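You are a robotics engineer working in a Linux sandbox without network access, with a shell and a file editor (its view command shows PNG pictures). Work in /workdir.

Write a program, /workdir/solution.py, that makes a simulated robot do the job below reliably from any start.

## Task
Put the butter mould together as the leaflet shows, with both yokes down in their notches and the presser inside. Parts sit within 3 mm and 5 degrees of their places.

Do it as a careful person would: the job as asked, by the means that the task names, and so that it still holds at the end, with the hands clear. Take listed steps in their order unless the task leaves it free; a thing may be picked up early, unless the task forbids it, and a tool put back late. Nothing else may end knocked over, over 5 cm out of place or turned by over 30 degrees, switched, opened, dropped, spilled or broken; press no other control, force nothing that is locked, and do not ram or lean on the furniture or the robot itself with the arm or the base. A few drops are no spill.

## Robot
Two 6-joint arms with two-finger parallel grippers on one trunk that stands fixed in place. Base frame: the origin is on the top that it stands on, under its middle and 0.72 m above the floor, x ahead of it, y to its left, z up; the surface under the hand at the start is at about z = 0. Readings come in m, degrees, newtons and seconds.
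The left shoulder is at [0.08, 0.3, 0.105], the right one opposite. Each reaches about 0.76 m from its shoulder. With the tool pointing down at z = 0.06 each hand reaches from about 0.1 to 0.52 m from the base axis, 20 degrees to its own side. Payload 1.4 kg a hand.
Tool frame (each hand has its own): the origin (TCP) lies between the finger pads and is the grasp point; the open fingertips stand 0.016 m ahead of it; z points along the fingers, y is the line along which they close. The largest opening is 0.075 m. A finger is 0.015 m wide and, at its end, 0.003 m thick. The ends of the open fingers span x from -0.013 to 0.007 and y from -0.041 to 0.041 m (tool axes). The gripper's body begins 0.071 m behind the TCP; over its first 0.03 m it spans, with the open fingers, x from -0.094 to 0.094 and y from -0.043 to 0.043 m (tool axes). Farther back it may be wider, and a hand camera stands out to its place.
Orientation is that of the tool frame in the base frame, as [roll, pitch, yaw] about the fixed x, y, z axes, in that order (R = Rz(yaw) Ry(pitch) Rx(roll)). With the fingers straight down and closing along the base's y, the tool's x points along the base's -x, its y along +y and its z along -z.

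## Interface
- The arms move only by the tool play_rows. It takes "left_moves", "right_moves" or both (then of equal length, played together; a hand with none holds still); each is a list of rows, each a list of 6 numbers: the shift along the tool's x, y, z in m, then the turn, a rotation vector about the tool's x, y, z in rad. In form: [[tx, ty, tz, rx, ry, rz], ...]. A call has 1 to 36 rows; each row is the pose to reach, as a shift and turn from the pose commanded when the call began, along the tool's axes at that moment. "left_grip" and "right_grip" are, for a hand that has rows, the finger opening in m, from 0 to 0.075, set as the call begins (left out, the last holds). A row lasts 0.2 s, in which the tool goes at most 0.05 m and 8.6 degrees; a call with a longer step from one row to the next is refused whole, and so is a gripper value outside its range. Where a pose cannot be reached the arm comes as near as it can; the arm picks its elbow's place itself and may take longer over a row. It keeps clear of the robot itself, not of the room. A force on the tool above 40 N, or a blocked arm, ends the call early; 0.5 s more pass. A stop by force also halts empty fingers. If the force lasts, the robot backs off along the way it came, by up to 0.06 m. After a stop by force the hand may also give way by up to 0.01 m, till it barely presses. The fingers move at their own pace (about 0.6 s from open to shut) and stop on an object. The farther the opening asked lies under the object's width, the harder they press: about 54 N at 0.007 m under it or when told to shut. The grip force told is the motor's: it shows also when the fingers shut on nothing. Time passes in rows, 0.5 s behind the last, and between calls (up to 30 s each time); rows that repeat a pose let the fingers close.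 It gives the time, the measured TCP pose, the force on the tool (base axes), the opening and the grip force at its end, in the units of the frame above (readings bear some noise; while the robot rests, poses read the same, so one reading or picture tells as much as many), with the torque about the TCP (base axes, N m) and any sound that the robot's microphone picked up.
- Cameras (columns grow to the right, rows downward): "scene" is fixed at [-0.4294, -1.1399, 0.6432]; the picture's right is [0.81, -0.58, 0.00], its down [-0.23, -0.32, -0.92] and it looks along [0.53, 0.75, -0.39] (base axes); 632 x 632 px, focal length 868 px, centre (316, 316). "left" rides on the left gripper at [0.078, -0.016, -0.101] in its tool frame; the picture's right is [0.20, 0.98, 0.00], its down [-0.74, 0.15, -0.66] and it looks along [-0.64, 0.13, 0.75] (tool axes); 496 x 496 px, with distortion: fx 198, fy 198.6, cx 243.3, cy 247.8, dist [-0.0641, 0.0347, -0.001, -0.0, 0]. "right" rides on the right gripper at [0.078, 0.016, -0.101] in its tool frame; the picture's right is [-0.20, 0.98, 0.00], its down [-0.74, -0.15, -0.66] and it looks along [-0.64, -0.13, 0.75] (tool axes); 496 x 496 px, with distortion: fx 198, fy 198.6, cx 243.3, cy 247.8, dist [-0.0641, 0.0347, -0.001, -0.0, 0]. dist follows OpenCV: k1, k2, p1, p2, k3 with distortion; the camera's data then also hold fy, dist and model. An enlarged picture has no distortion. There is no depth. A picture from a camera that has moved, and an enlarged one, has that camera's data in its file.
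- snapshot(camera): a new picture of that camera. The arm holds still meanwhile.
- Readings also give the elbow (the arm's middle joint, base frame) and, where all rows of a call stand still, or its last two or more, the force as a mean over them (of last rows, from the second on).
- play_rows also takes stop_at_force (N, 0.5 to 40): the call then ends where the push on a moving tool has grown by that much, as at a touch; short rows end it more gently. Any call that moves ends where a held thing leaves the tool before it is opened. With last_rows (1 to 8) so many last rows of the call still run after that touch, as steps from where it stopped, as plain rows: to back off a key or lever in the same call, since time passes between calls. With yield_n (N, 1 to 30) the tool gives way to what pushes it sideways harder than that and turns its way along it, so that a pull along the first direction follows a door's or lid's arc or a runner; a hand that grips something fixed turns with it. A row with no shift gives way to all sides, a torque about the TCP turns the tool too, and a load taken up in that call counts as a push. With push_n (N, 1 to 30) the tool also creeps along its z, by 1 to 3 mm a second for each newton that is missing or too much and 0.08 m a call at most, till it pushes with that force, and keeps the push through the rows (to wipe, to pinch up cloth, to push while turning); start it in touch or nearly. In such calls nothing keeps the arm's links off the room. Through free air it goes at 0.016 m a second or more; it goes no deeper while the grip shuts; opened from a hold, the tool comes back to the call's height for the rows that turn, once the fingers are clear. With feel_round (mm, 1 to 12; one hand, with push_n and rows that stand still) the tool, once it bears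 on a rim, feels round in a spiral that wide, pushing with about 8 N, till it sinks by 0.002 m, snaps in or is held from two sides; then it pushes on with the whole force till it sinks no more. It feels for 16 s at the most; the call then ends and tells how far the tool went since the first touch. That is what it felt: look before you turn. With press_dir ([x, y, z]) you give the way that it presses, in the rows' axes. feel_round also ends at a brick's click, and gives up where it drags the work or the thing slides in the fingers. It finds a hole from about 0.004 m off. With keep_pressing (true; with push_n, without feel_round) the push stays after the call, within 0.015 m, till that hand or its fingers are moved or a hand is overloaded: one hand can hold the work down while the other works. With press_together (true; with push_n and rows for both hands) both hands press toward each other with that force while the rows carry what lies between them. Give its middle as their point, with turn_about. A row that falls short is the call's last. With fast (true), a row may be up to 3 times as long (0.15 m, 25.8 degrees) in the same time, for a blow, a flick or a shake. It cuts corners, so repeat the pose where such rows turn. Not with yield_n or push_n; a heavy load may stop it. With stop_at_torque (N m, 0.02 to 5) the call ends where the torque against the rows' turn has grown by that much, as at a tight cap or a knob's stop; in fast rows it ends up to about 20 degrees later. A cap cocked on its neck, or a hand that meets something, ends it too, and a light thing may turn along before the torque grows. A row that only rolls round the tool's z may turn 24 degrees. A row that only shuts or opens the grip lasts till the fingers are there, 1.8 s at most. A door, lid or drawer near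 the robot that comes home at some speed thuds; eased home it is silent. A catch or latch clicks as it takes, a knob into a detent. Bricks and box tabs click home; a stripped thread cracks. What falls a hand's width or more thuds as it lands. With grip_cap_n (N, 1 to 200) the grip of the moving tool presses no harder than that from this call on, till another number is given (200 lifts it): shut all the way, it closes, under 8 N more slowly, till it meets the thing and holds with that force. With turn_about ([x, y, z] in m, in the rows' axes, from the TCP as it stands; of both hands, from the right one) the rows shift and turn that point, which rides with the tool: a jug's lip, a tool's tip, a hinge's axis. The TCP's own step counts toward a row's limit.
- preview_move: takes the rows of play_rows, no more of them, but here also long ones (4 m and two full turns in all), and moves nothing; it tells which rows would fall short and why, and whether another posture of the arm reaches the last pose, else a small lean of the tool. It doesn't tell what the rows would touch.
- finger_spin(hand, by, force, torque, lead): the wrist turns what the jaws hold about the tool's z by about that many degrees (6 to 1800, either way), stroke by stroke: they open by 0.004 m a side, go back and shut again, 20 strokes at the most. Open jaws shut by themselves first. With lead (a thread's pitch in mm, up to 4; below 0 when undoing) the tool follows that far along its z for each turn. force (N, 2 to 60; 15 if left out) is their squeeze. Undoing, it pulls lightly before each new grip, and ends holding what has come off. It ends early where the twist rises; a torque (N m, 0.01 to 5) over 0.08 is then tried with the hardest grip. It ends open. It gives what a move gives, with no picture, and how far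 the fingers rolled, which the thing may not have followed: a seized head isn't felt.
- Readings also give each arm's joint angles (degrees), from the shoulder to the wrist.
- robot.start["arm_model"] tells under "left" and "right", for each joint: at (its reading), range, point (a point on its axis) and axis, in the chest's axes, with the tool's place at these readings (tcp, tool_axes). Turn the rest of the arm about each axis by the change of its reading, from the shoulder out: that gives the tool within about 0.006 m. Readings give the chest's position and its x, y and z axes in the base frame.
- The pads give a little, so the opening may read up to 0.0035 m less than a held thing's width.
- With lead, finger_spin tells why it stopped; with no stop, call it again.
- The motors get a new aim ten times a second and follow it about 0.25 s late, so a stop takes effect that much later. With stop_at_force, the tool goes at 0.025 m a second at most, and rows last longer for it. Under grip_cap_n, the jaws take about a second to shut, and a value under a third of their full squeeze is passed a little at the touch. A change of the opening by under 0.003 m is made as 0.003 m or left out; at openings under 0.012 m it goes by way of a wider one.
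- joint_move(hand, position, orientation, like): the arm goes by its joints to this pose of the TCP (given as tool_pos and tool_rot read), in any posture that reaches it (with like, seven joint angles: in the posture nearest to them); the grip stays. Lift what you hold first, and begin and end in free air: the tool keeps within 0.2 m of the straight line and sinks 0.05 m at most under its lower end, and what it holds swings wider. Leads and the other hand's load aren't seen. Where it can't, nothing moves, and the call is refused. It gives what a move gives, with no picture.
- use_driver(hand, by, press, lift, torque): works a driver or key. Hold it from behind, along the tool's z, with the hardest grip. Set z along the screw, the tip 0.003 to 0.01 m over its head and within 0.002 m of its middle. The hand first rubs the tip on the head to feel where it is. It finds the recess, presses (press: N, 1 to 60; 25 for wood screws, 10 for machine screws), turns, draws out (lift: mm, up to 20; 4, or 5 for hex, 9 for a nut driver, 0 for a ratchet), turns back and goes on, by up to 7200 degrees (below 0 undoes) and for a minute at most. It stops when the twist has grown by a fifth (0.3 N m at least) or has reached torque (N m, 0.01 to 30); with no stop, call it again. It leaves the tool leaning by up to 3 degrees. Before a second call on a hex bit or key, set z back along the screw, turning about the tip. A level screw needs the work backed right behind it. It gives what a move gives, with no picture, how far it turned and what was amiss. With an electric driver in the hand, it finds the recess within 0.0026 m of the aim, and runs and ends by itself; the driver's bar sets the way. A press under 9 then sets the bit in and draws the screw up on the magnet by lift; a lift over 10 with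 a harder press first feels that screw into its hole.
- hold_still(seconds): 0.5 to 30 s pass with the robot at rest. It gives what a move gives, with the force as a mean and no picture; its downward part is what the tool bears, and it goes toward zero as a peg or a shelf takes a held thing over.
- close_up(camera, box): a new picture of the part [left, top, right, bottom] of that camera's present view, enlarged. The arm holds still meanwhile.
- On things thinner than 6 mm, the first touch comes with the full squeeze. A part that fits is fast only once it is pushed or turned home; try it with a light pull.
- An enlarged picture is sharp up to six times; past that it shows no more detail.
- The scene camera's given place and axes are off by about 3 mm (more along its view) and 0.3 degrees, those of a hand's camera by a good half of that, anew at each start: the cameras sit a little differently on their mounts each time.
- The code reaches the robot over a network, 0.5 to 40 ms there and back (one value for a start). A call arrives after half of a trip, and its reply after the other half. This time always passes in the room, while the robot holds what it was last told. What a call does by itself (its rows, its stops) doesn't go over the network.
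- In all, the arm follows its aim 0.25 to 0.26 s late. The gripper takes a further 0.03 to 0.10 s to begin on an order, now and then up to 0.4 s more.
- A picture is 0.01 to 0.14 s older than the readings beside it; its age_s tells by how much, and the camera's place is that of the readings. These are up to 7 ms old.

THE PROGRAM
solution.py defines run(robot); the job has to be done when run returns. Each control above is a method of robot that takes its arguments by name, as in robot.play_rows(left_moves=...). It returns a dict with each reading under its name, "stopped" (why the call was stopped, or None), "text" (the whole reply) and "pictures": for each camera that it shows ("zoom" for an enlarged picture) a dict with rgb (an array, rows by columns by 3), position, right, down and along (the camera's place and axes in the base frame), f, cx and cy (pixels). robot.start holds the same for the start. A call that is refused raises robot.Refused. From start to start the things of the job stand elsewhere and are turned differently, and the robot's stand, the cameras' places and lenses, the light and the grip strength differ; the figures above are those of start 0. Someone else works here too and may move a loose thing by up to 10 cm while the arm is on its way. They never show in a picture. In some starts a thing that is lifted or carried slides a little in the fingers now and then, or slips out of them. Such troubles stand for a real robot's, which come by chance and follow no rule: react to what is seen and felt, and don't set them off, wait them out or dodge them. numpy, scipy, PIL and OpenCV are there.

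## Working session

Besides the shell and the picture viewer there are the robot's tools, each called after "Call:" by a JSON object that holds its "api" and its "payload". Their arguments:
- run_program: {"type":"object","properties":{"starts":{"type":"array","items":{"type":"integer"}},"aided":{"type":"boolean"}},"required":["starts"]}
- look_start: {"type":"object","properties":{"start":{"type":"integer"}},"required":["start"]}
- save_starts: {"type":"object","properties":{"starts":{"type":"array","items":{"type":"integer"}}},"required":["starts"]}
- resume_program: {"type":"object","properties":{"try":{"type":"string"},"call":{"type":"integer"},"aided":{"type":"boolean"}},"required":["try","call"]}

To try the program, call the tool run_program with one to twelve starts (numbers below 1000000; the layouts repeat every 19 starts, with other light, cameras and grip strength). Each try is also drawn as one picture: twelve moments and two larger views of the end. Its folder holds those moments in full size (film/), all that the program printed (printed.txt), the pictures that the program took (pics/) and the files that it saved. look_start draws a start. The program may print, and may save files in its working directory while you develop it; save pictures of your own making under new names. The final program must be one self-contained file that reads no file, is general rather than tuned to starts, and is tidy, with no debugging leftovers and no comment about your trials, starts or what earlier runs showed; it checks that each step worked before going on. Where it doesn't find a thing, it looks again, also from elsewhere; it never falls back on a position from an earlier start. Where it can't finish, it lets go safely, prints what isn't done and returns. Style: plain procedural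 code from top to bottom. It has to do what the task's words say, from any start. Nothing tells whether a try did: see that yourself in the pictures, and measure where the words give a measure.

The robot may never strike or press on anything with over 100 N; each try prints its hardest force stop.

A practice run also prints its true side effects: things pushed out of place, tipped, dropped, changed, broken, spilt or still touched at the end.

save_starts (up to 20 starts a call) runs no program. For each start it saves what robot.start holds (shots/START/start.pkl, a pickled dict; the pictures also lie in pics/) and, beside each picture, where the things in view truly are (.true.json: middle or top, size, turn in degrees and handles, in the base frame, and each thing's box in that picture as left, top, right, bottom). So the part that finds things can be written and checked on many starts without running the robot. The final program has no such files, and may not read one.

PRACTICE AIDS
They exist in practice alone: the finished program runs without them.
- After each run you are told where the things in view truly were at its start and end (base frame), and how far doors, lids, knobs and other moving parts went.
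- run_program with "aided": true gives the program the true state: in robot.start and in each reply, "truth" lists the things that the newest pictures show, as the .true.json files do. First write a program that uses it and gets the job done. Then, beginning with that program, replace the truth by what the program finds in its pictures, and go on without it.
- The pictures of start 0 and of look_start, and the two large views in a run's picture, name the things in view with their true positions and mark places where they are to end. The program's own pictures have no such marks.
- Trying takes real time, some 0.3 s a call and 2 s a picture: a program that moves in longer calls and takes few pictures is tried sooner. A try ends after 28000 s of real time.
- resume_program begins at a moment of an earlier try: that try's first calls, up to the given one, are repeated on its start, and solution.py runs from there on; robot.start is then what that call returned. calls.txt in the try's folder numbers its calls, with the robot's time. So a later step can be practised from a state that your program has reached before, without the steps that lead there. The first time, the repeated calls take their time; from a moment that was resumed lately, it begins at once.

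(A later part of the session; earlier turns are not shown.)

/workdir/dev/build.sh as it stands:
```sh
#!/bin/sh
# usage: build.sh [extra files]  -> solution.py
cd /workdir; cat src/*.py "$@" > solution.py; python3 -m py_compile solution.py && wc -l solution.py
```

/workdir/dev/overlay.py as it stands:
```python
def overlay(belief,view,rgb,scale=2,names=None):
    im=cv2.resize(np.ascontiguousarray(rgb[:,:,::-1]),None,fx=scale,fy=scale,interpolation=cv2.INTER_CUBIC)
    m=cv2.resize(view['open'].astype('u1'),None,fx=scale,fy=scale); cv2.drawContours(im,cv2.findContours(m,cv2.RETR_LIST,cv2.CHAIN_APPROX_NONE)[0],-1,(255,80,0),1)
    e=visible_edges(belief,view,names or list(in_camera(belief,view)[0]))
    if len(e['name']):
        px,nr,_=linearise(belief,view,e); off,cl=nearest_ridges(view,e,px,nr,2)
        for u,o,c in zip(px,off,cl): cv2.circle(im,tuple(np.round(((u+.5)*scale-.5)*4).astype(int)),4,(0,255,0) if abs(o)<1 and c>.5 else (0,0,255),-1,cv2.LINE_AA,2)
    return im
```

Call:
{"api": "run_program", "payload": {"starts": [6014,7037,7038,7039,7040,7041,7042,7043,7044,7045,7046,7047], "aided": true}}

```text
start 6014: the program ran to its end; ended at 497 s after 268 calls; force stops 0; side effects: none; picture: runs/067_start6014/film.png
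truly, at the start (base frame, m): carved mould base middle [0.35, -0.279, 0.011], turned -55.0 degrees; mould side middle [0.295, 0.018, 0.046], turned 0.0 degrees; mould end middle [0.275, -0.434, 0.046], turned -90.0 degrees; mould yoke middle [0.392, 0.077, 0.019], turned -76.0 degrees; mould side middle [0.295, -0.038, 0.046], turned 0.0 degrees; mould end middle [0.275, -0.486, 0.046], turned -90.0 degrees; mould yoke middle [0.227, 0.156, 0.019], turned -179.0 degrees; butter presser middle [0.349, -0.623, 0.05], turned 8.0 degrees; leaflet middle [0.576, -0.373, 0.133], turned -90.0 degrees; cream crock middle [0.635, 0.25, 0.075], turned -90.0 degrees
truly, at the end (base frame, m): carved mould base middle [0.348, -0.278, 0.011], turned -55.0 degrees; mould side middle [0.318, -0.298, 0.05], turned 125.0 degrees; mould end middle [0.313, -0.229, 0.05], turned -55.0 degrees; mould yoke middle [0.393, -0.341, 0.076], turned -55.0 degrees; mould side middle [0.377, -0.256, 0.05], turned -55.0 degrees; mould end middle [0.382, -0.327, 0.05], turned -55.0 degrees; mould yoke middle [0.303, -0.214, 0.076], turned 125.0 degrees; butter presser middle [0.347, -0.278, 0.072], turned 125.0 degrees
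[268] The mould is put together.

start 7037: the program ran to its end; ended at 501 s after 274 calls; force stops 0; side effects: none; picture: runs/067_start7037/film.png
truly, at the start (base frame, m): carved mould base middle [0.25, -0.216, 0.011], turned 164.0 degrees; mould side middle [0.295, 0.018, 0.046], turned 0.0 degrees; mould end middle [0.275, -0.434, 0.046], turned -90.0 degrees; mould yoke middle [0.346, 0.202, 0.019], turned -80.0 degrees; mould side middle [0.295, -0.038, 0.046], turned 0.0 degrees; mould end middle [0.275, -0.486, 0.046], turned -90.0 degrees; mould yoke middle [0.392, -0.097, 0.019], turned 74.0 degrees; butter presser middle [0.329, -0.575, 0.05], turned -160.0 degrees; cream crock middle [0.635, 0.25, 0.075], turned -90.0 degrees; leaflet middle [0.571, -0.348, 0.133], turned -88.0 degrees
truly, at the end (base frame, m): carved mould base middle [0.255, -0.216, 0.011], turned 164.0 degrees; mould side middle [0.245, -0.251, 0.05], turned 164.0 degrees; mould end middle [0.312, -0.233, 0.05], turned -16.0 degrees; mould yoke middle [0.179, -0.195, 0.076], turned 164.0 degrees; mould side middle [0.264, -0.182, 0.05], turned -16.0 degrees; mould end middle [0.196, -0.2, 0.05], turned -16.0 degrees; mould yoke middle [0.329, -0.238, 0.076], turned 164.0 degrees; butter presser middle [0.254, -0.217, 0.072], turned -16.0 degrees
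[274] The mould is put together.

start 7038: the program ran to its end; ended at 588 s after 317 calls; force stops 0; side effects: none; picture: runs/067_start7038/film.png
truly, at the start (base frame, m): carved mould base middle [0.319, -0.154, 0.011], turned 117.0 degrees; mould side middle [0.345, 0.118, 0.046], turned 0.0 degrees; mould end middle [0.325, -0.334, 0.046], turned -90.0 degrees; mould yoke middle [0.148, 0.163, 0.019], turned -57.0 degrees; mould side middle [0.345, 0.062, 0.046], turned 0.0 degrees; mould end middle [0.325, -0.386, 0.046], turned -90.0 degrees; mould yoke middle [0.443, 0.243, 0.019], turned -61.0 degrees; butter presser middle [0.326, -0.543, 0.05], turned 92.0 degrees; cream crock middle [0.685, 0.35, 0.075], turned -90.0 degrees; leaflet middle [0.658, -0.111, 0.133], turned -100.0 degrees; butter crock middle [0.695, -0.61, 0.045], turned -90.0 degrees
truly, at the end (base frame, m): carved mould base middle [0.318, -0.152, 0.011], turned 116.0 degrees; mould side middle [0.286, -0.168, 0.05], turned 116.0 degrees; mould end middle [0.291, -0.098, 0.05], turned -64.0 degrees; mould yoke middle [0.283, -0.082, 0.076], turned -64.0 degrees; mould side middle [0.35, -0.136, 0.05], turned -64.0 degrees; mould end middle [0.344, -0.206, 0.05], turned -64.0 degrees; mould yoke middle [0.353, -0.222, 0.076], turned 116.0 degrees; butter presser middle [0.317, -0.152, 0.072], turned 116.0 degrees
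[285] Setback: presser has been moved
[317] The mould is put together.

start 7039: the program ran to its end; ended at 536 s after 277 calls; force stops 0; side effects: none; picture: runs/067_start7039/film.png
truly, at the start (base frame, m): carved mould base middle [0.231, -0.067, 0.011], turned -161.0 degrees; mould side middle [0.345, 0.168, 0.046], turned 0.0 degrees; mould end middle [0.325, -0.284, 0.046], turned -90.0 degrees; mould yoke middle [0.337, 0.252, 0.019], turned -76.0 degrees; mould side middle [0.345, 0.112, 0.046], turned 0.0 degrees; mould end middle [0.325, -0.336, 0.046], turned -90.0 degrees; mould yoke middle [0.309, 0.331, 0.019], turned 131.0 degrees; butter presser middle [0.437, -0.157, 0.05], turned 92.0 degrees; cream crock middle [0.685, 0.4, 0.075], turned -90.0 degrees; leaflet middle [0.637, 0.01, 0.133], turned -77.0 degrees; butter crock middle [0.695, -0.56, 0.045], turned -90.0 degrees
truly, at the end (base frame, m): carved mould base middle [0.234, -0.064, 0.011], turned -163.0 degrees; mould side middle [0.223, -0.03, 0.05], turned 17.0 degrees; mould end middle [0.177, -0.082, 0.05], turned 17.0 degrees; mould yoke middle [0.16, -0.087, 0.076], turned -163.0 degrees; mould side middle [0.245, -0.099, 0.05], turned -163.0 degrees; mould end middle [0.291, -0.046, 0.05], turned 17.0 degrees; mould yoke middle [0.308, -0.041, 0.076], turned 17.0 degrees; butter presser middle [0.234, -0.065, 0.072], turned -163.0 degrees
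[277] The mould is put together.

start 7040: the program ran to its end; ended at 441 s after 243 calls; force stops 0; side effects: none; picture: runs/067_start7040/film.png
truly, at the start (base frame, m): carved mould base middle [0.35, -0.279, 0.011], turned -55.0 degrees; mould side middle [0.295, 0.018, 0.046], turned 0.0 degrees; mould end middle [0.275, -0.434, 0.046], turned -90.0 degrees; mould yoke middle [0.392, 0.077, 0.019], turned -76.0 degrees; mould side middle [0.295, -0.038, 0.046], turned 0.0 degrees; mould end middle [0.275, -0.486, 0.046], turned -90.0 degrees; mould yoke middle [0.227, 0.156, 0.019], turned -179.0 degrees; butter presser middle [0.349, -0.623, 0.05], turned 8.0 degrees; leaflet middle [0.576, -0.373, 0.133], turned -90.0 degrees; cream crock middle [0.635, 0.25, 0.075], turned -90.0 degrees
truly, at the end (base frame, m): carved mould base middle [0.349, -0.277, 0.011], turned -55.0 degrees; mould side middle [0.318, -0.298, 0.05], turned 125.0 degrees; mould end middle [0.383, -0.327, 0.05], turned -55.0 degrees; mould yoke middle [0.393, -0.341, 0.076], turned -55.0 degrees; mould side middle [0.377, -0.256, 0.05], turned -55.0 degrees; mould end middle [0.313, -0.228, 0.05], turned -55.0 degrees; mould yoke middle [0.303, -0.214, 0.076], turned 125.0 degrees; butter presser middle [0.347, -0.277, 0.072], turned 125.0 degrees
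[243] The mould is put together.

start 7041: the program ran to its end; ended at 532 s after 290 calls; force stops 0; side effects: none; picture: runs/067_start7041/film.png
truly, at the start (base frame, m): carved mould base middle [0.429, -0.135, 0.011], turned 175.0 degrees; mould side middle [0.345, 0.168, 0.046], turned 0.0 degrees; mould end middle [0.325, -0.284, 0.046], turned -90.0 degrees; mould yoke middle [0.359, 0.266, 0.019], turned 176.0 degrees; mould side middle [0.345, 0.112, 0.046], turned 0.0 degrees; mould end middle [0.325, -0.336, 0.046], turned -90.0 degrees; mould yoke middle [0.21, -0.036, 0.019], turned 84.0 degrees; butter presser middle [0.243, -0.546, 0.05], turned -10.0 degrees; cream crock middle [0.685, 0.4, 0.075], turned -90.0 degrees; leaflet middle [0.678, -0.115, 0.133], turned -93.0 degrees; butter crock middle [0.695, -0.56, 0.045], turned -90.0 degrees
truly, at the end (base frame, m): carved mould base middle [0.43, -0.141, 0.011], turned 174.0 degrees; mould side middle [0.426, -0.178, 0.05], turned 174.0 degrees; mould end middle [0.49, -0.148, 0.05], turned -6.0 degrees; mould yoke middle [0.508, -0.15, 0.076], turned -6.0 degrees; mould side middle [0.433, -0.106, 0.05], turned -6.0 degrees; mould end middle [0.37, -0.136, 0.05], turned -6.0 degrees; mould yoke middle [0.352, -0.134, 0.076], turned 174.0 degrees; butter presser middle [0.429, -0.143, 0.072], turned 174.0 degrees
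[290] The mould is put together.

start 7042: the program ran to its end; ended at 541 s after 297 calls; force stops 0; side effects: none; picture: runs/067_start7042/film.png
truly, at the start (base frame, m): carved mould base middle [0.386, -0.007, 0.011], turned -29.0 degrees; mould side middle [0.345, 0.268, 0.046], turned 0.0 degrees; mould end middle [0.325, -0.184, 0.046], turned -90.0 degrees; mould yoke middle [0.138, 0.438, 0.019], turned 82.0 degrees; mould side middle [0.345, 0.212, 0.046], turned 0.0 degrees; mould end middle [0.325, -0.236, 0.046], turned -90.0 degrees; mould yoke middle [0.326, 0.374, 0.019], turned -25.0 degrees; butter presser middle [0.303, -0.376, 0.05], turned 55.0 degrees; butter crock middle [0.695, -0.46, 0.045], turned -90.0 degrees; cream crock middle [0.685, 0.5, 0.075], turned -90.0 degrees; leaflet middle [0.675, 0.05, 0.133], turned -95.0 degrees
truly, at the end (base frame, m): carved mould base middle [0.383, -0.006, 0.011], turned -29.0 degrees; mould side middle [0.4, 0.025, 0.05], turned -29.0 degrees; mould end middle [0.435, -0.036, 0.05], turned -29.0 degrees; mould yoke middle [0.314, 0.032, 0.076], turned 151.0 degrees; mould side middle [0.364, -0.038, 0.05], turned 151.0 degrees; mould end middle [0.33, 0.023, 0.05], turned -29.0 degrees; mould yoke middle [0.45, -0.045, 0.076], turned 151.0 degrees; butter presser middle [0.382, -0.007, 0.072], turned 150.0 degrees
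[297] The mould is put together.

start 7043: the program ran to its end; ended at 521 s after 290 calls; force stops 0; side effects: none; picture: runs/067_start7043/film.png
truly, at the start (base frame, m): carved mould base middle [0.317, 0.002, 0.011], turned 126.0 degrees; mould side middle [0.345, 0.268, 0.046], turned 0.0 degrees; mould end middle [0.325, -0.184, 0.046], turned -90.0 degrees; mould yoke middle [0.408, 0.413, 0.019], turned 63.0 degrees; mould side middle [0.345, 0.212, 0.046], turned 0.0 degrees; mould end middle [0.325, -0.236, 0.046], turned -90.0 degrees; mould yoke middle [0.247, 0.159, 0.019], turned 77.0 degrees; butter presser middle [0.389, -0.37, 0.05], turned -35.0 degrees; leaflet middle [0.652, -0.102, 0.133], turned -79.0 degrees; butter crock middle [0.695, -0.46, 0.045], turned -90.0 degrees; cream crock middle [0.685, 0.5, 0.075], turned -90.0 degrees
truly, at the end (base frame, m): carved mould base middle [0.316, 0.003, 0.011], turned 125.0 degrees; mould side middle [0.285, -0.017, 0.05], turned 125.0 degrees; mould end middle [0.281, 0.052, 0.05], turned -55.0 degrees; mould yoke middle [0.271, 0.067, 0.076], turned 125.0 degrees; mould side middle [0.345, 0.024, 0.05], turned -55.0 degrees; mould end middle [0.349, -0.046, 0.05], turned -55.0 degrees; mould yoke middle [0.36, -0.061, 0.076], turned -55.0 degrees; butter presser middle [0.315, 0.002, 0.072], turned -55.0 degrees
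[290] The mould is put together.

start 7044: the program ran to its end; ended at 508 s after 265 calls; force stops 0; side effects: none; picture: runs/067_start7044/film.png
truly, at the start (base frame, m): carved mould base middle [0.27, -0.248, 0.011], turned -62.0 degrees; mould side middle [0.295, 0.018, 0.046], turned 0.0 degrees; mould end middle [0.275, -0.434, 0.046], turned -90.0 degrees; mould yoke middle [0.464, -0.013, 0.019], turned 41.0 degrees; mould side middle [0.295, -0.038, 0.046], turned 0.0 degrees; mould end middle [0.275, -0.486, 0.046], turned -90.0 degrees; mould yoke middle [0.24, 0.162, 0.019], turned -2.0 degrees; butter presser middle [0.286, -0.626, 0.05], turned 40.0 degrees; leaflet middle [0.576, -0.383, 0.133], turned -90.0 degrees; cream crock middle [0.635, 0.25, 0.075], turned -90.0 degrees
truly, at the end (base frame, m): carved mould base middle [0.271, -0.247, 0.011], turned -63.0 degrees; mould side middle [0.238, -0.264, 0.05], turned 117.0 degrees; mould end middle [0.243, -0.194, 0.05], turned -63.0 degrees; mould yoke middle [0.235, -0.177, 0.076], turned -63.0 degrees; mould side middle [0.303, -0.231, 0.05], turned -63.0 degrees; mould end middle [0.297, -0.301, 0.05], turned -63.0 degrees; mould yoke middle [0.305, -0.317, 0.076], turned -64.0 degrees; butter presser middle [0.269, -0.247, 0.072], turned 117.0 degrees
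[235] Setback: presser has been moved
[265] The mould is put together.

start 7045: the program ran to its end; ended at 590 s after 285 calls; force stops 0; side effects: none; picture: runs/067_start7045/film.png
truly, at the start (base frame, m): carved mould base middle [0.28, -0.092, 0.011], turned 18.0 degrees; mould side middle [0.295, 0.118, 0.046], turned 0.0 degrees; mould end middle [0.275, -0.334, 0.046], turned -90.0 degrees; mould yoke middle [0.358, 0.193, 0.019], turned -100.0 degrees; mould side middle [0.295, 0.062, 0.046], turned 0.0 degrees; mould end middle [0.275, -0.386, 0.046], turned -90.0 degrees; mould yoke middle [0.164, 0.209, 0.019], turned 3.0 degrees; butter presser middle [0.192, -0.525, 0.05], turned -127.0 degrees; leaflet middle [0.589, -0.188, 0.133], turned -97.0 degrees; cream crock middle [0.635, 0.35, 0.075], turned -90.0 degrees; butter crock middle [0.645, -0.61, 0.045], turned -90.0 degrees
truly, at the end (base frame, m): carved mould base middle [0.283, -0.089, 0.011], turned 17.0 degrees; mould side middle [0.293, -0.124, 0.05], turned -163.0 degrees; mould end middle [0.34, -0.072, 0.05], turned 17.0 degrees; mould yoke middle [0.208, -0.111, 0.076], turned -163.0 degrees; mould side middle [0.272, -0.055, 0.05], turned 17.0 degrees; mould end middle [0.225, -0.107, 0.05], turned 17.0 degrees; mould yoke middle [0.357, -0.066, 0.076], turned -163.0 degrees; butter presser middle [0.282, -0.09, 0.072], turned 16.0 degrees
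[285] The mould is put together.

start 7046: the program ran to its end; ended at 476 s after 269 calls; force stops 0; side effects: none; picture: runs/067_start7046/film.png
truly, at the start (base frame, m): carved mould base middle [0.254, -0.126, 0.011], turned 70.0 degrees; mould side middle [0.345, 0.168, 0.046], turned 0.0 degrees; mould end middle [0.325, -0.284, 0.046], turned -90.0 degrees; mould yoke middle [0.287, 0.232, 0.019], turned 41.0 degrees; mould side middle [0.345, 0.112, 0.046], turned 0.0 degrees; mould end middle [0.325, -0.336, 0.046], turned -90.0 degrees; mould yoke middle [0.438, 0.356, 0.019], turned -101.0 degrees; butter presser middle [0.184, -0.429, 0.05], turned -102.0 degrees; leaflet middle [0.559, -0.221, 0.133], turned -72.0 degrees; cream crock middle [0.685, 0.4, 0.075], turned -90.0 degrees; butter crock middle [0.695, -0.56, 0.045], turned -90.0 degrees
truly, at the end (base frame, m): carved mould base middle [0.251, -0.124, 0.011], turned 69.0 degrees; mould side middle [0.217, -0.111, 0.05], turned 69.0 degrees; mould end middle [0.229, -0.181, 0.05], turned -111.0 degrees; mould yoke middle [0.223, -0.197, 0.076], turned 69.0 degrees; mould side middle [0.285, -0.137, 0.05], turned -111.0 degrees; mould end middle [0.272, -0.068, 0.05], turned -111.0 degrees; mould yoke middle [0.278, -0.052, 0.076], turned -111.0 degrees; butter presser middle [0.25, -0.125, 0.072], turned -111.0 degrees
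[269] The mould is put together.

start 7047: the program ran to its end; ended at 697 s after 382 calls; force stops 0; side effects: none; picture: runs/067_start7047/film.png
truly, at the start (base frame, m): carved mould base middle [0.388, -0.18, 0.011], turned -90.0 degrees; mould side middle [0.345, 0.068, 0.046], turned 0.0 degrees; mould end middle [0.325, -0.384, 0.046], turned -90.0 degrees; mould yoke middle [0.141, 0.16, 0.019], turned 30.0 degrees; mould side middle [0.345, 0.012, 0.046], turned 0.0 degrees; mould end middle [0.325, -0.436, 0.046], turned -90.0 degrees; mould yoke middle [0.393, 0.306, 0.019], turned -176.0 degrees; butter presser middle [0.296, -0.609, 0.05], turned -2.0 degrees; leaflet middle [0.623, -0.203, 0.133], turned -86.0 degrees; cream crock middle [0.685, 0.3, 0.075], turned -90.0 degrees
truly, at the end (base frame, m): carved mould base middle [0.385, -0.182, 0.011], turned -90.0 degrees; mould side middle [0.421, -0.183, 0.05], turned -90.0 degrees; mould end middle [0.385, -0.122, 0.05], turned -90.0 degrees; mould yoke middle [0.385, -0.261, 0.076], turned -90.0 degrees; mould side middle [0.349, -0.183, 0.05], turned 90.0 degrees; mould end middle [0.385, -0.243, 0.05], turned -90.0 degrees; mould yoke middle [0.385, -0.104, 0.076], turned 90.0 degrees; butter presser middle [0.385, -0.183, 0.072], turned 90.0 degrees
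[59]   !! play_rows stopped in row 6 (left hand): the held thing left the tool; the commanded pose is now the measured one ['heard: thud']
[61] Setback: side 1 has left the fingers
[238]   !! play_rows stopped in row 20 (left hand): the held thing left the tool; the commanded pose is now the measured one ['heard: thud']
[240] Setback: yoke 2 has left the fingers
[341]   !! play_rows stopped in row 9 (right hand): the held thing left the tool; the commanded pose is now the measured one []
[343] Setback: presser has left the fingers
[382] The mould is put together.
```

```bash
cd /workdir && dev/build.sh && python dev/unused.py; awk 'length>120{print FILENAME": "FNR}' solution.py; grep -n "open(\|pickle\|truth\|imwrite\|debug\|TODO\|trial run\|start [0-9]" solution.py; echo; sed -n 1,30p solution.py; grep -n "#" solution.py | cut -c1-150; grep -n "print(" solution.py
```

```text
2276 solution.py
unused top: ['run'] dups []
long 0 120

"""Put the butter mould together: two sides, two ends, two yokes, the presser.

The parts are known shapes. Their edges are matched to the pictures, which
tells both where they are and how far the arms are from what they read. Each
part is then led into its place along a path on which the fit guides it.

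Lengths are in metres and angles in radians, except that at() and the tables
of shapes and paths are in millimetres, and turn() and these tables in degrees.
"""
import copy
import itertools

import cv2
import numpy as np
from numpy.linalg import inv, norm
from scipy.ndimage import distance_transform_edt, gaussian_filter1d, maximum_filter1d
from scipy.spatial.transform import Rotation

MM = 1e-3
DEG = np.pi / 180
HANDS = ("left", "right")
BOTH = (1, -1)


class Setback(Exception):
    """A step did not work. The job goes on from how things then stand."""


# ---------------------------------------------------------------- geometry

29:# ---------------------------------------------------------------- geometry
84:# -------------------------------------------------------------- kinematics
127:# ------------------------------------------------------------------ shapes
128:# A part's frame has its origin in the middle of its underside, x along its
129:# length and z up. A tone is the log brightness of a face that looks up, that
130:# of an upright face, and the log ratio of red to blue, all against the bench.
189:    # The outline of something round is sampled on its axis, with the radius to either side.
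235:# The places of the parts in the base's frame, in the leaflet's order. The
236:# sides' housings look inward.
243:# Turns that leave a part looking the same.
246:# Turns about its middle that leave a part's outline much the same.
269:# How a part may stand or lie on the bench, by how many new grasps it takes to get it upright.
287:# One finger in the tool's frame, from its inner face outward.
292:# The arm as balls (x, y, z, radius) in the frames that arm_frames() gives.
320:# ------------------------------------------------------------------ belief
321:# The belief holds the poses of the things, for each camera the offsets of its
322:# arm's joints and a further slack of its pose, and one covariance over all of
323:# these. A thing that is on a hand or on the base has its pose in that frame.
413:# ---------------------------------------------------------------- pictures
536:        # The near half of what a hand holds lies before its fingers.
599:    # A logarithm would shift an edge toward its dark side, so short profiles are only scaled.
689:        # The samples of one edge share most of their error. The bevels of a part
690:        # close to the lens, and the leaflet's print, pass for their edges.
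807:# ------------------------------------------------------------------ search
955:    # Between the sides the wood lies in shadow, and between the ends too it tells nothing.
1084:# ------------------------------------------------------------------ motion
1085:# An arm's "q" is what its joints read and its "aim" what they are told. A
1086:# joint only moves once its aim leads it by its friction's worth.
1153:            # A stop changes the aim of the idle arm too.
1256:    # In the mould the presser's plate lies in shadow, so its knob has to show that it is there.
1272:# --------------------------------------------------------------- obstacles
1338:# ------------------------------------------------------------------ travel
1397:# ------------------------------------------------------------------ grasps
1398:# For each of a part's axes along which the fingers can close: its thickness there,
1399:# and the opening that they come and go with. A side that lies flat is too wide for
1400:# them, and is taken by the horn beside a notch.
1406:# How a fallen part lies, with what is to come up pointing along x, and the point over which the fingertips end.
1432:        # The back of a finger slopes, and needs room where it comes down upright beside an edge.
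1493:# -------------------------------------------------------------- ways to fit
1494:# The fits are closer than the arm is exact. So each part comes in askew and
1495:# off to one side, and is then drawn against what it has to lie along. A way has
1496:# a point of the part, the mirrorings that it allows, and that point's steps
1497:# from its place: x, y, z, turns about x, y, z, newtons pressed down, and rows.
1502:    # A lower corner dips into the groove and is drawn to the groove's wall and end.
1507:    # One edge enters its housing askew and is the hinge for the other; the sides give way and close on it.
1512:    # One leg hooks behind a side, the other follows, and the bar, tipped, slides along the sides into the notches.
1517:    # A corner dips into the mould and is drawn into the mould's corner.
1626:    # An end is the same upside down.
1647:# The fingertips' path in a push: how far past the part's rear, and how high.
1674:# ------------------------------------------------------------------ survey
1794:# ------------------------------------------------- taking and setting down
1865:    # Caught on the mould, wood on wood, a part may show from some sides only. Then the fingers have to tell.
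1970:# ----------------------------------------------------------------- fitting
2020:            # If it leaves a housing on its way down, it has to come back up before it wedges the sides apart.
2029:        # A side that leans as far as it can is wedged in its groove, and tells nothing of where the middle is.
2102:            # The first leg draws its side upright; the second needs its side to be so already.
2113:# ----------------------------------------------------------------- the job
2157:    # In its place the presser shows little of itself, and at the top the mould's rim passes for its plate.
2237:            print(f"Setback: {trouble}")
2267:            print(f"Setback: {trouble}")
2273:        print("The mould is put together.")
2276:        print("Not done:", ", ".join(missing(state)) or "the last check of the mould")
```

Call:
{"api": "run_program", "payload": {"starts": [8001,8002,8003,8004,8005,8006,8007,8008,8009,8010,8011,8012]}}

```text
start 8001: the program ran to its end; ended at 543 s after 296 calls; force stops 0; side effects: none; picture: runs/068_start8001/film.png
truly, at the start (base frame, m): carved mould base middle [0.299, -0.201, 0.011], turned -135.0 degrees; mould side middle [0.345, 0.118, 0.046], turned 0.0 degrees; mould end middle [0.325, -0.334, 0.046], turned -90.0 degrees; mould yoke middle [0.168, 0.181, 0.019], turned 124.0 degrees; mould side middle [0.345, 0.062, 0.046], turned 0.0 degrees; mould end middle [0.325, -0.386, 0.046], turned -90.0 degrees; mould yoke middle [0.349, -0.02, 0.019], turned -122.0 degrees; butter presser middle [0.303, -0.484, 0.05], turned -167.0 degrees; leaflet middle [0.58, -0.271, 0.133], turned -84.0 degrees; cream crock middle [0.685, 0.35, 0.075], turned -90.0 degrees; butter crock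 middle [0.695, -0.61, 0.045], turned -90.0 degrees
truly, at the end (base frame, m): carved mould base middle [0.298, -0.203, 0.011], turned -135.0 degrees; mould side middle [0.323, -0.228, 0.05], turned -135.0 degrees; mould end middle [0.341, -0.16, 0.05], turned -135.0 degrees; mould yoke middle [0.242, -0.257, 0.076], turned -136.0 degrees; mould side middle [0.273, -0.177, 0.05], turned 45.0 degrees; mould end middle [0.255, -0.245, 0.05], turned -135.0 degrees; mould yoke middle [0.353, -0.148, 0.076], turned -135.0 degrees; butter presser middle [0.297, -0.203, 0.072], turned -135.0 degrees
The mould is put together.

start 8002: the program ran to its end; ended at 538 s after 301 calls; force stops 0; side effects: none; picture: runs/068_start8002/film.png
truly, at the start (base frame, m): carved mould base middle [0.278, -0.187, 0.011], turned -140.0 degrees; mould side middle [0.345, 0.018, 0.046], turned 0.0 degrees; mould end middle [0.325, -0.434, 0.046], turned -90.0 degrees; mould yoke middle [0.314, 0.086, 0.019], turned -107.0 degrees; mould side middle [0.345, -0.038, 0.046], turned 0.0 degrees; mould end middle [0.325, -0.486, 0.046], turned -90.0 degrees; mould yoke middle [0.486, 0.122, 0.019], turned -144.0 degrees; butter presser middle [0.53, -0.467, 0.05], turned 65.0 degrees; cream crock middle [0.685, 0.25, 0.075], turned -90.0 degrees
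truly, at the end (base frame, m): carved mould base middle [0.277, -0.187, 0.011], turned -141.0 degrees; mould side middle [0.299, -0.215, 0.05], turned -141.0 degrees; mould end middle [0.324, -0.149, 0.05], turned -141.0 degrees; mould yoke middle [0.337, -0.138, 0.076], turned -141.0 degrees; mould side middle [0.254, -0.159, 0.05], turned 39.0 degrees; mould end middle [0.23, -0.225, 0.05], turned -141.0 degrees; mould yoke middle [0.216, -0.236, 0.076], turned 39.0 degrees; butter presser middle [0.275, -0.187, 0.072], turned 39.0 degrees
The mould is put together.

start 8003: the program ran to its end; ended at 501 s after 278 calls; force stops 0; side effects: none; picture: runs/068_start8003/film.png
truly, at the start (base frame, m): carved mould base middle [0.34, -0.151, 0.011], turned -122.0 degrees; mould side middle [0.295, 0.068, 0.046], turned 0.0 degrees; mould end middle [0.275, -0.384, 0.046], turned -90.0 degrees; mould yoke middle [0.274, 0.156, 0.019], turned 98.0 degrees; mould side middle [0.295, 0.012, 0.046], turned 0.0 degrees; mould end middle [0.275, -0.436, 0.046], turned -90.0 degrees; mould yoke middle [0.265, 0.275, 0.019], turned 53.0 degrees; butter presser middle [0.431, -0.403, 0.05], turned 112.0 degrees; leaflet middle [0.62, -0.19, 0.133], turned -94.0 degrees; cream crock middle [0.635, 0.3, 0.075], turned -90.0 degrees; butter crock middle [0.645, -0.66, 0.045], turned -90.0 degrees
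truly, at the end (base frame, m): carved mould base middle [0.34, -0.15, 0.011], turned -123.0 degrees; mould side middle [0.37, -0.169, 0.05], turned -123.0 degrees; mould end middle [0.372, -0.099, 0.05], turned -123.0 degrees; mould yoke middle [0.382, -0.084, 0.076], turned 57.0 degrees; mould side middle [0.309, -0.13, 0.05], turned 57.0 degrees; mould end middle [0.306, -0.2, 0.05], turned -123.0 degrees; mould yoke middle [0.297, -0.215, 0.076], turned -123.0 degrees; butter presser middle [0.338, -0.15, 0.072], turned 57.0 degrees
The mould is put together.

start 8004: the program ran to its end; ended at 538 s after 290 calls; force stops 0; side effects: none; picture: runs/068_start8004/film.png
truly, at the start (base frame, m): carved mould base middle [0.236, 0.029, 0.011], turned 15.0 degrees; mould side middle [0.345, 0.268, 0.046], turned 0.0 degrees; mould end middle [0.325, -0.184, 0.046], turned -90.0 degrees; mould yoke middle [0.213, 0.345, 0.019], turned 89.0 degrees; mould side middle [0.345, 0.212, 0.046], turned 0.0 degrees; mould end middle [0.325, -0.236, 0.046], turned -90.0 degrees; mould yoke middle [0.444, -0.033, 0.019], turned -179.0 degrees; butter presser middle [0.237, -0.408, 0.05], turned 47.0 degrees; leaflet middle [0.615, 0.016, 0.133], turned -97.0 degrees; butter crock middle [0.695, -0.46, 0.045], turned -90.0 degrees; cream crock middle [0.685, 0.5, 0.075], turned -90.0 degrees
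truly, at the end (base frame, m): carved mould base middle [0.236, 0.033, 0.011], turned 14.0 degrees; mould side middle [0.245, -0.003, 0.05], turned -166.0 degrees; mould end middle [0.294, 0.047, 0.05], turned 14.0 degrees; mould yoke middle [0.312, 0.052, 0.076], turned -166.0 degrees; mould side middle [0.227, 0.067, 0.05], turned 14.0 degrees; mould end middle [0.178, 0.018, 0.05], turned 14.0 degrees; mould yoke middle [0.161, 0.013, 0.076], turned -166.0 degrees; butter presser middle [0.237, 0.032, 0.072], turned -166.0 degrees
Setback: presser has been moved
The mould is put together.

start 8005: the program ran to its end; ended at 548 s after 303 calls; force stops 0; side effects: none; picture: runs/068_start8005/film.png
truly, at the start (base frame, m): carved mould base middle [0.396, -0.184, 0.011], turned -129.0 degrees; mould side middle [0.345, 0.068, 0.046], turned 0.0 degrees; mould end middle [0.325, -0.384, 0.046], turned -90.0 degrees; mould yoke middle [0.47, 0.238, 0.019], turned 111.0 degrees; mould side middle [0.345, 0.012, 0.046], turned 0.0 degrees; mould end middle [0.325, -0.436, 0.046], turned -90.0 degrees; mould yoke middle [0.346, 0.124, 0.019], turned 95.0 degrees; butter presser middle [0.349, -0.586, 0.05], turned 72.0 degrees; leaflet middle [0.648, -0.266, 0.133], turned -85.0 degrees; cream crock middle [0.685, 0.3, 0.075], turned -90.0 degrees
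truly, at the end (base frame, m): carved mould base middle [0.394, -0.185, 0.011], turned -130.0 degrees; mould side middle [0.421, -0.208, 0.05], turned -130.0 degrees; mould end middle [0.432, -0.139, 0.05], turned -130.0 degrees; mould yoke middle [0.344, -0.245, 0.076], turned -130.0 degrees; mould side middle [0.366, -0.162, 0.05], turned 50.0 degrees; mould end middle [0.355, -0.231, 0.05], turned -130.0 degrees; mould yoke middle [0.443, -0.125, 0.076], turned 50.0 degrees; butter presser middle [0.393, -0.185, 0.072], turned 50.0 degrees
The mould is put together.

start 8006: the program ran to its end; ended at 567 s after 313 calls; force stops 0; side effects: none; picture: runs/068_start8006/film.png
truly, at the start (base frame, m): carved mould base middle [0.25, -0.216, 0.011], turned 164.0 degrees; mould side middle [0.295, 0.018, 0.046], turned 0.0 degrees; mould end middle [0.275, -0.434, 0.046], turned -90.0 degrees; mould yoke middle [0.346, 0.202, 0.019], turned -80.0 degrees; mould side middle [0.295, -0.038, 0.046], turned 0.0 degrees; mould end middle [0.275, -0.486, 0.046], turned -90.0 degrees; mould yoke middle [0.392, -0.097, 0.019], turned 74.0 degrees; butter presser middle [0.329, -0.575, 0.05], turned -160.0 degrees; cream crock middle [0.635, 0.25, 0.075], turned -90.0 degrees; leaflet middle [0.571, -0.348, 0.133], turned -88.0 degrees
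truly, at the end (base frame, m): carved mould base middle [0.252, -0.218, 0.011], turned 164.0 degrees; mould side middle [0.241, -0.253, 0.05], turned 164.0 degrees; mould end middle [0.193, -0.202, 0.05], turned -16.0 degrees; mould yoke middle [0.176, -0.197, 0.076], turned 164.0 degrees; mould side middle [0.261, -0.183, 0.05], turned -16.0 degrees; mould end middle [0.309, -0.234, 0.05], turned -16.0 degrees; mould yoke middle [0.326, -0.239, 0.076], turned 164.0 degrees; butter presser middle [0.25, -0.219, 0.072], turned -16.0 degrees
Setback: end 1 did not go home
Setback: end 1 did not go home
The mould is put together.

start 8007: the program ran to its end; ended at 564 s after 314 calls; force stops 0; side effects: none; picture: runs/068_start8007/film.png
truly, at the start (base frame, m): carved mould base middle [0.319, -0.154, 0.011], turned 117.0 degrees; mould side middle [0.345, 0.118, 0.046], turned 0.0 degrees; mould end middle [0.325, -0.334, 0.046], turned -90.0 degrees; mould yoke middle [0.148, 0.163, 0.019], turned -57.0 degrees; mould side middle [0.345, 0.062, 0.046], turned 0.0 degrees; mould end middle [0.325, -0.386, 0.046], turned -90.0 degrees; mould yoke middle [0.443, 0.243, 0.019], turned -61.0 degrees; butter presser middle [0.326, -0.543, 0.05], turned 92.0 degrees; cream crock middle [0.685, 0.35, 0.075], turned -90.0 degrees; leaflet middle [0.658, -0.111, 0.133], turned -100.0 degrees; butter crock middle [0.695, -0.61, 0.045], turned -90.0 degrees
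truly, at the end (base frame, m): carved mould base middle [0.318, -0.152, 0.011], turned 116.0 degrees; mould side middle [0.285, -0.168, 0.05], turned 116.0 degrees; mould end middle [0.291, -0.098, 0.05], turned -64.0 degrees; mould yoke middle [0.283, -0.082, 0.076], turned -64.0 degrees; mould side middle [0.35, -0.137, 0.05], turned -64.0 degrees; mould end middle [0.344, -0.206, 0.05], turned -64.0 degrees; mould yoke middle [0.352, -0.222, 0.076], turned 116.0 degrees; butter presser middle [0.317, -0.153, 0.072], turned 116.0 degrees
The mould is put together.

start 8008: the program ran to its end; ended at 520 s after 271 calls; force stops 0; side effects: none; picture: runs/068_start8008/film.png
truly, at the start (base frame, m): carved mould base middle [0.231, -0.067, 0.011], turned -161.0 degrees; mould side middle [0.345, 0.168, 0.046], turned 0.0 degrees; mould end middle [0.325, -0.284, 0.046], turned -90.0 degrees; mould yoke middle [0.337, 0.252, 0.019], turned -76.0 degrees; mould side middle [0.345, 0.112, 0.046], turned 0.0 degrees; mould end middle [0.325, -0.336, 0.046], turned -90.0 degrees; mould yoke middle [0.309, 0.331, 0.019], turned 131.0 degrees; butter presser middle [0.437, -0.157, 0.05], turned 92.0 degrees; cream crock middle [0.685, 0.4, 0.075], turned -90.0 degrees; leaflet middle [0.637, 0.01, 0.133], turned -77.0 degrees; butter crock middle [0.695, -0.56, 0.045], turned -90.0 degrees
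truly, at the end (base frame, m): carved mould base middle [0.233, -0.065, 0.011], turned -163.0 degrees; mould side middle [0.222, -0.031, 0.05], turned 17.0 degrees; mould end middle [0.29, -0.047, 0.05], turned 17.0 degrees; mould yoke middle [0.158, -0.088, 0.076], turned -163.0 degrees; mould side middle [0.243, -0.1, 0.05], turned -163.0 degrees; mould end middle [0.175, -0.083, 0.05], turned 17.0 degrees; mould yoke middle [0.307, -0.042, 0.076], turned 17.0 degrees; butter presser middle [0.232, -0.067, 0.072], turned -163.0 degrees
The mould is put together.

start 8009: the program ran to its end; ended at 414 s after 236 calls; force stops 0; side effects: none; picture: runs/068_start8009/film.png
truly, at the start (base frame, m): carved mould base middle [0.35, -0.279, 0.011], turned -55.0 degrees; mould side middle [0.295, 0.018, 0.046], turned 0.0 degrees; mould end middle [0.275, -0.434, 0.046], turned -90.0 degrees; mould yoke middle [0.392, 0.077, 0.019], turned -76.0 degrees; mould side middle [0.295, -0.038, 0.046], turned 0.0 degrees; mould end middle [0.275, -0.486, 0.046], turned -90.0 degrees; mould yoke middle [0.227, 0.156, 0.019], turned -179.0 degrees; butter presser middle [0.349, -0.623, 0.05], turned 8.0 degrees; leaflet middle [0.576, -0.373, 0.133], turned -90.0 degrees; cream crock middle [0.635, 0.25, 0.075], turned -90.0 degrees
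truly, at the end (base frame, m): carved mould base middle [0.347, -0.283, 0.011], turned -55.0 degrees; mould side middle [0.317, -0.304, 0.05], turned 125.0 degrees; mould end middle [0.312, -0.234, 0.05], turned -55.0 degrees; mould yoke middle [0.391, -0.347, 0.076], turned -55.0 degrees; mould side middle [0.376, -0.262, 0.05], turned -55.0 degrees; mould end middle [0.381, -0.332, 0.05], turned -55.0 degrees; mould yoke middle [0.302, -0.219, 0.076], turned 125.0 degrees; butter presser middle [0.346, -0.284, 0.072], turned 125.0 degrees
The mould is put together.

start 8010: the program ran to its end; ended at 551 s after 293 calls; force stops 0; side effects: none; picture: runs/068_start8010/film.png
truly, at the start (base frame, m): carved mould base middle [0.429, -0.135, 0.011], turned 175.0 degrees; mould side middle [0.345, 0.168, 0.046], turned 0.0 degrees; mould end middle [0.325, -0.284, 0.046], turned -90.0 degrees; mould yoke middle [0.359, 0.266, 0.019], turned 176.0 degrees; mould side middle [0.345, 0.112, 0.046], turned 0.0 degrees; mould end middle [0.325, -0.336, 0.046], turned -90.0 degrees; mould yoke middle [0.21, -0.036, 0.019], turned 84.0 degrees; butter presser middle [0.243, -0.546, 0.05], turned -10.0 degrees; cream crock middle [0.685, 0.4, 0.075], turned -90.0 degrees; leaflet middle [0.678, -0.115, 0.133], turned -93.0 degrees; butter crock middle [0.695, -0.56, 0.045], turned -90.0 degrees
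truly, at the end (base frame, m): carved mould base middle [0.43, -0.135, 0.011], turned 174.0 degrees; mould side middle [0.426, -0.172, 0.05], turned 174.0 degrees; mould end middle [0.489, -0.142, 0.05], turned -6.0 degrees; mould yoke middle [0.507, -0.144, 0.076], turned -6.0 degrees; mould side middle [0.433, -0.1, 0.05], turned -6.0 degrees; mould end middle [0.37, -0.13, 0.05], turned -6.0 degrees; mould yoke middle [0.352, -0.128, 0.076], turned 174.0 degrees; butter presser middle [0.428, -0.137, 0.072], turned 174.0 degrees
The mould is put together.

start 8011: the program ran to its end; ended at 620 s after 319 calls; force stops 0; side effects: none; picture: runs/068_start8011/film.png
truly, at the start (base frame, m): carved mould base middle [0.386, -0.007, 0.011], turned -29.0 degrees; mould side middle [0.345, 0.268, 0.046], turned 0.0 degrees; mould end middle [0.325, -0.184, 0.046], turned -90.0 degrees; mould yoke middle [0.138, 0.438, 0.019], turned 82.0 degrees; mould side middle [0.345, 0.212, 0.046], turned 0.0 degrees; mould end middle [0.325, -0.236, 0.046], turned -90.0 degrees; mould yoke middle [0.326, 0.374, 0.019], turned -25.0 degrees; butter presser middle [0.303, -0.376, 0.05], turned 55.0 degrees; butter crock middle [0.695, -0.46, 0.045], turned -90.0 degrees; cream crock middle [0.685, 0.5, 0.075], turned -90.0 degrees; leaflet middle [0.675, 0.05, 0.133], turned -95.0 degrees
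truly, at the end (base frame, m): carved mould base middle [0.385, -0.007, 0.011], turned -30.0 degrees; mould side middle [0.367, -0.038, 0.05], turned 150.0 degrees; mould end middle [0.437, -0.036, 0.05], turned -29.0 degrees; mould yoke middle [0.317, 0.032, 0.076], turned 151.0 degrees; mould side middle [0.402, 0.025, 0.05], turned -29.0 degrees; mould end middle [0.332, 0.023, 0.05], turned -29.0 degrees; mould yoke middle [0.452, -0.045, 0.076], turned 150.0 degrees; butter presser middle [0.383, -0.007, 0.072], turned 150.0 degrees
The mould is put together.

start 8012: the program ran to its end; ended at 519 s after 290 calls; force stops 0; side effects: none; picture: runs/068_start8012/film.png
truly, at the start (base frame, m): carved mould base middle [0.317, 0.002, 0.011], turned 126.0 degrees; mould side middle [0.345, 0.268, 0.046], turned 0.0 degrees; mould end middle [0.325, -0.184, 0.046], turned -90.0 degrees; mould yoke middle [0.408, 0.413, 0.019], turned 63.0 degrees; mould side middle [0.345, 0.212, 0.046], turned 0.0 degrees; mould end middle [0.325, -0.236, 0.046], turned -90.0 degrees; mould yoke middle [0.247, 0.159, 0.019], turned 77.0 degrees; butter presser middle [0.389, -0.37, 0.05], turned -35.0 degrees; leaflet middle [0.652, -0.102, 0.133], turned -79.0 degrees; butter crock middle [0.695, -0.46, 0.045], turned -90.0 degrees; cream crock middle [0.685, 0.5, 0.075], turned -90.0 degrees
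truly, at the end (base frame, m): carved mould base middle [0.317, 0.003, 0.011], turned 125.0 degrees; mould side middle [0.286, -0.018, 0.05], turned 125.0 degrees; mould end middle [0.282, 0.052, 0.05], turned -55.0 degrees; mould yoke middle [0.361, -0.061, 0.076], turned -55.0 degrees; mould side middle [0.346, 0.024, 0.05], turned -55.0 degrees; mould end middle [0.351, -0.046, 0.05], turned -55.0 degrees; mould yoke middle [0.271, 0.066, 0.076], turned 125.0 degrees; butter presser middle [0.316, 0.002, 0.072], turned -55.0 degrees
The mould is put together.
```

```bash
cd /workdir && cp solution.py dev/solution_068.py && cat dev/measure.py && python dev/measure.py <<'EOF'
8001 298 -203 11 -135 323 -228 50 -135 341 -160 50 -135 242 -257 76 -136 273 -177 50 45 255 -245 50 -135 353 -148 76 -135 297 -203 72 -135
8002 277 -187 11 -141 299 -215 50 -141 324 -149 50 -141 337 -138 76 -141 254 -159 50 39 230 -225 50 -141 216 -236 76 39 275 -187 72 39
8003 340 -150 11 -123 370 -169 50 -123 372 -99 50 -123 382 -84 76 57 309 -130 50 57 306 -200 50 -123 297 -215 76 -123 338 -150 72 57
8004 236 33 11 14 245 -3 50 -166 294 47 50 14 312 52 76 -166 227 67 50 14 178 18 50 14 161 13 76 -166 237 32 72 -166
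8005 394 -185 11 -130 421 -208 50 -130 432 -139 50 -130 344 -245 76 -130 366 -162 50 50 355 -231 50 -130 443 -125 76 50 393 -185 72 50
8006 252 -218 11 164 241 -253 50 164 193 -202 50 -16 176 -197 76 164 261 -183 50 -16 309 -234 50 -16 326 -239 76 164 250 -219 72 -16
8007 318 -152 11 116 285 -168 50 116 291 -98 50 -64 283 -82 76 -64 350 -137 50 -64 344 -206 50 -64 352 -222 76 116 317 -153 72 116
8008 233 -65 11 -163 222 -31 50 17 290 -47 50 17 158 -88 76 -163 243 -100 50 -163 175 -83 50 17 307 -42 76 17 232 -67 72 -163
8009 347 -283 11 -55 317 -304 50 125 312 -234 50 -55 391 -347 76 -55 376 -262 50 -55 381 -332 50 -55 302 -219 76 125 346 -284 72 125
8010 430 -135 11 174 426 -172 50 174 489 -142 50 -6 507 -144 76 -6 433 -100 50 -6 370 -130 50 -6 352 -128 76 174 428 -137 72 174
8011 385 -7 11 -30 367 -38 50 150 437 -36 50 -29 317 32 76 151 402 25 50 -29 332 23 50 -29 452 -45 76 150 383 -7 72 150
8012 317 3 11 125 286 -18 50 125 282 52 50 -55 361 -61 76 -55 346 24 50 -55 351 -46 50 -55 271 66 76 125 316 2 72 -55
EOF
```

```text
import sys,numpy as np
# one line a try: start, then x y z yaw of base, side, end, yoke, side, end, yoke, presser (mm, degrees)
for l in sys.stdin:
    v=np.array(l.split(),float); P=v[1:].reshape(8,4); b=P[0]; a=np.radians(b[3]); R=np.array([[np.cos(a),np.sin(a)],[-np.sin(a),np.cos(a)]])
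    want=[(0,36,50),(60,0,50),(78,0,76)]*2+[(0,0,72)]
    loc=(P[1:,:2]-b[:2])@R.T
    e=np.c_[np.abs(loc),P[1:,2]]-want; yaw=np.abs((P[1:,3]-b[3]+90)%180-90)
    opposite=all(loc[i]@loc[i+3]<0 for i in range(3))
    inward=all((abs((P[1+i,3]-b[3]+180)%360-180)<90)==(loc[i,1]>0) for i in (0,3))
    print(int(v[0]),'worst %.1f mm, %d deg'%(np.linalg.norm(e,axis=1).max(),yaw.max()),'opposite',opposite,'housings inward',inward)
8001 worst 1.4 mm, 1 deg opposite True housings inward True
8002 worst 2.0 mm, 0 deg opposite True housings inward True
8003 worst 2.0 mm, 0 deg opposite True housings inward True
8004 worst 1.4 mm, 0 deg opposite True housings inward True
8005 worst 1.2 mm, 0 deg opposite True housings inward True
8006 worst 2.2 mm, 0 deg opposite True housings inward True
8007 worst 1.4 mm, 0 deg opposite True housings inward True
8008 worst 2.2 mm, 0 deg opposite True housings inward True
8009 worst 1.4 mm, 0 deg opposite True housings inward True
8010 worst 2.8 mm, 0 deg opposite True housings inward True
8011 worst 2.0 mm, 1 deg opposite True housings inward True
8012 worst 1.6 mm, 0 deg opposite True housings inward True
```

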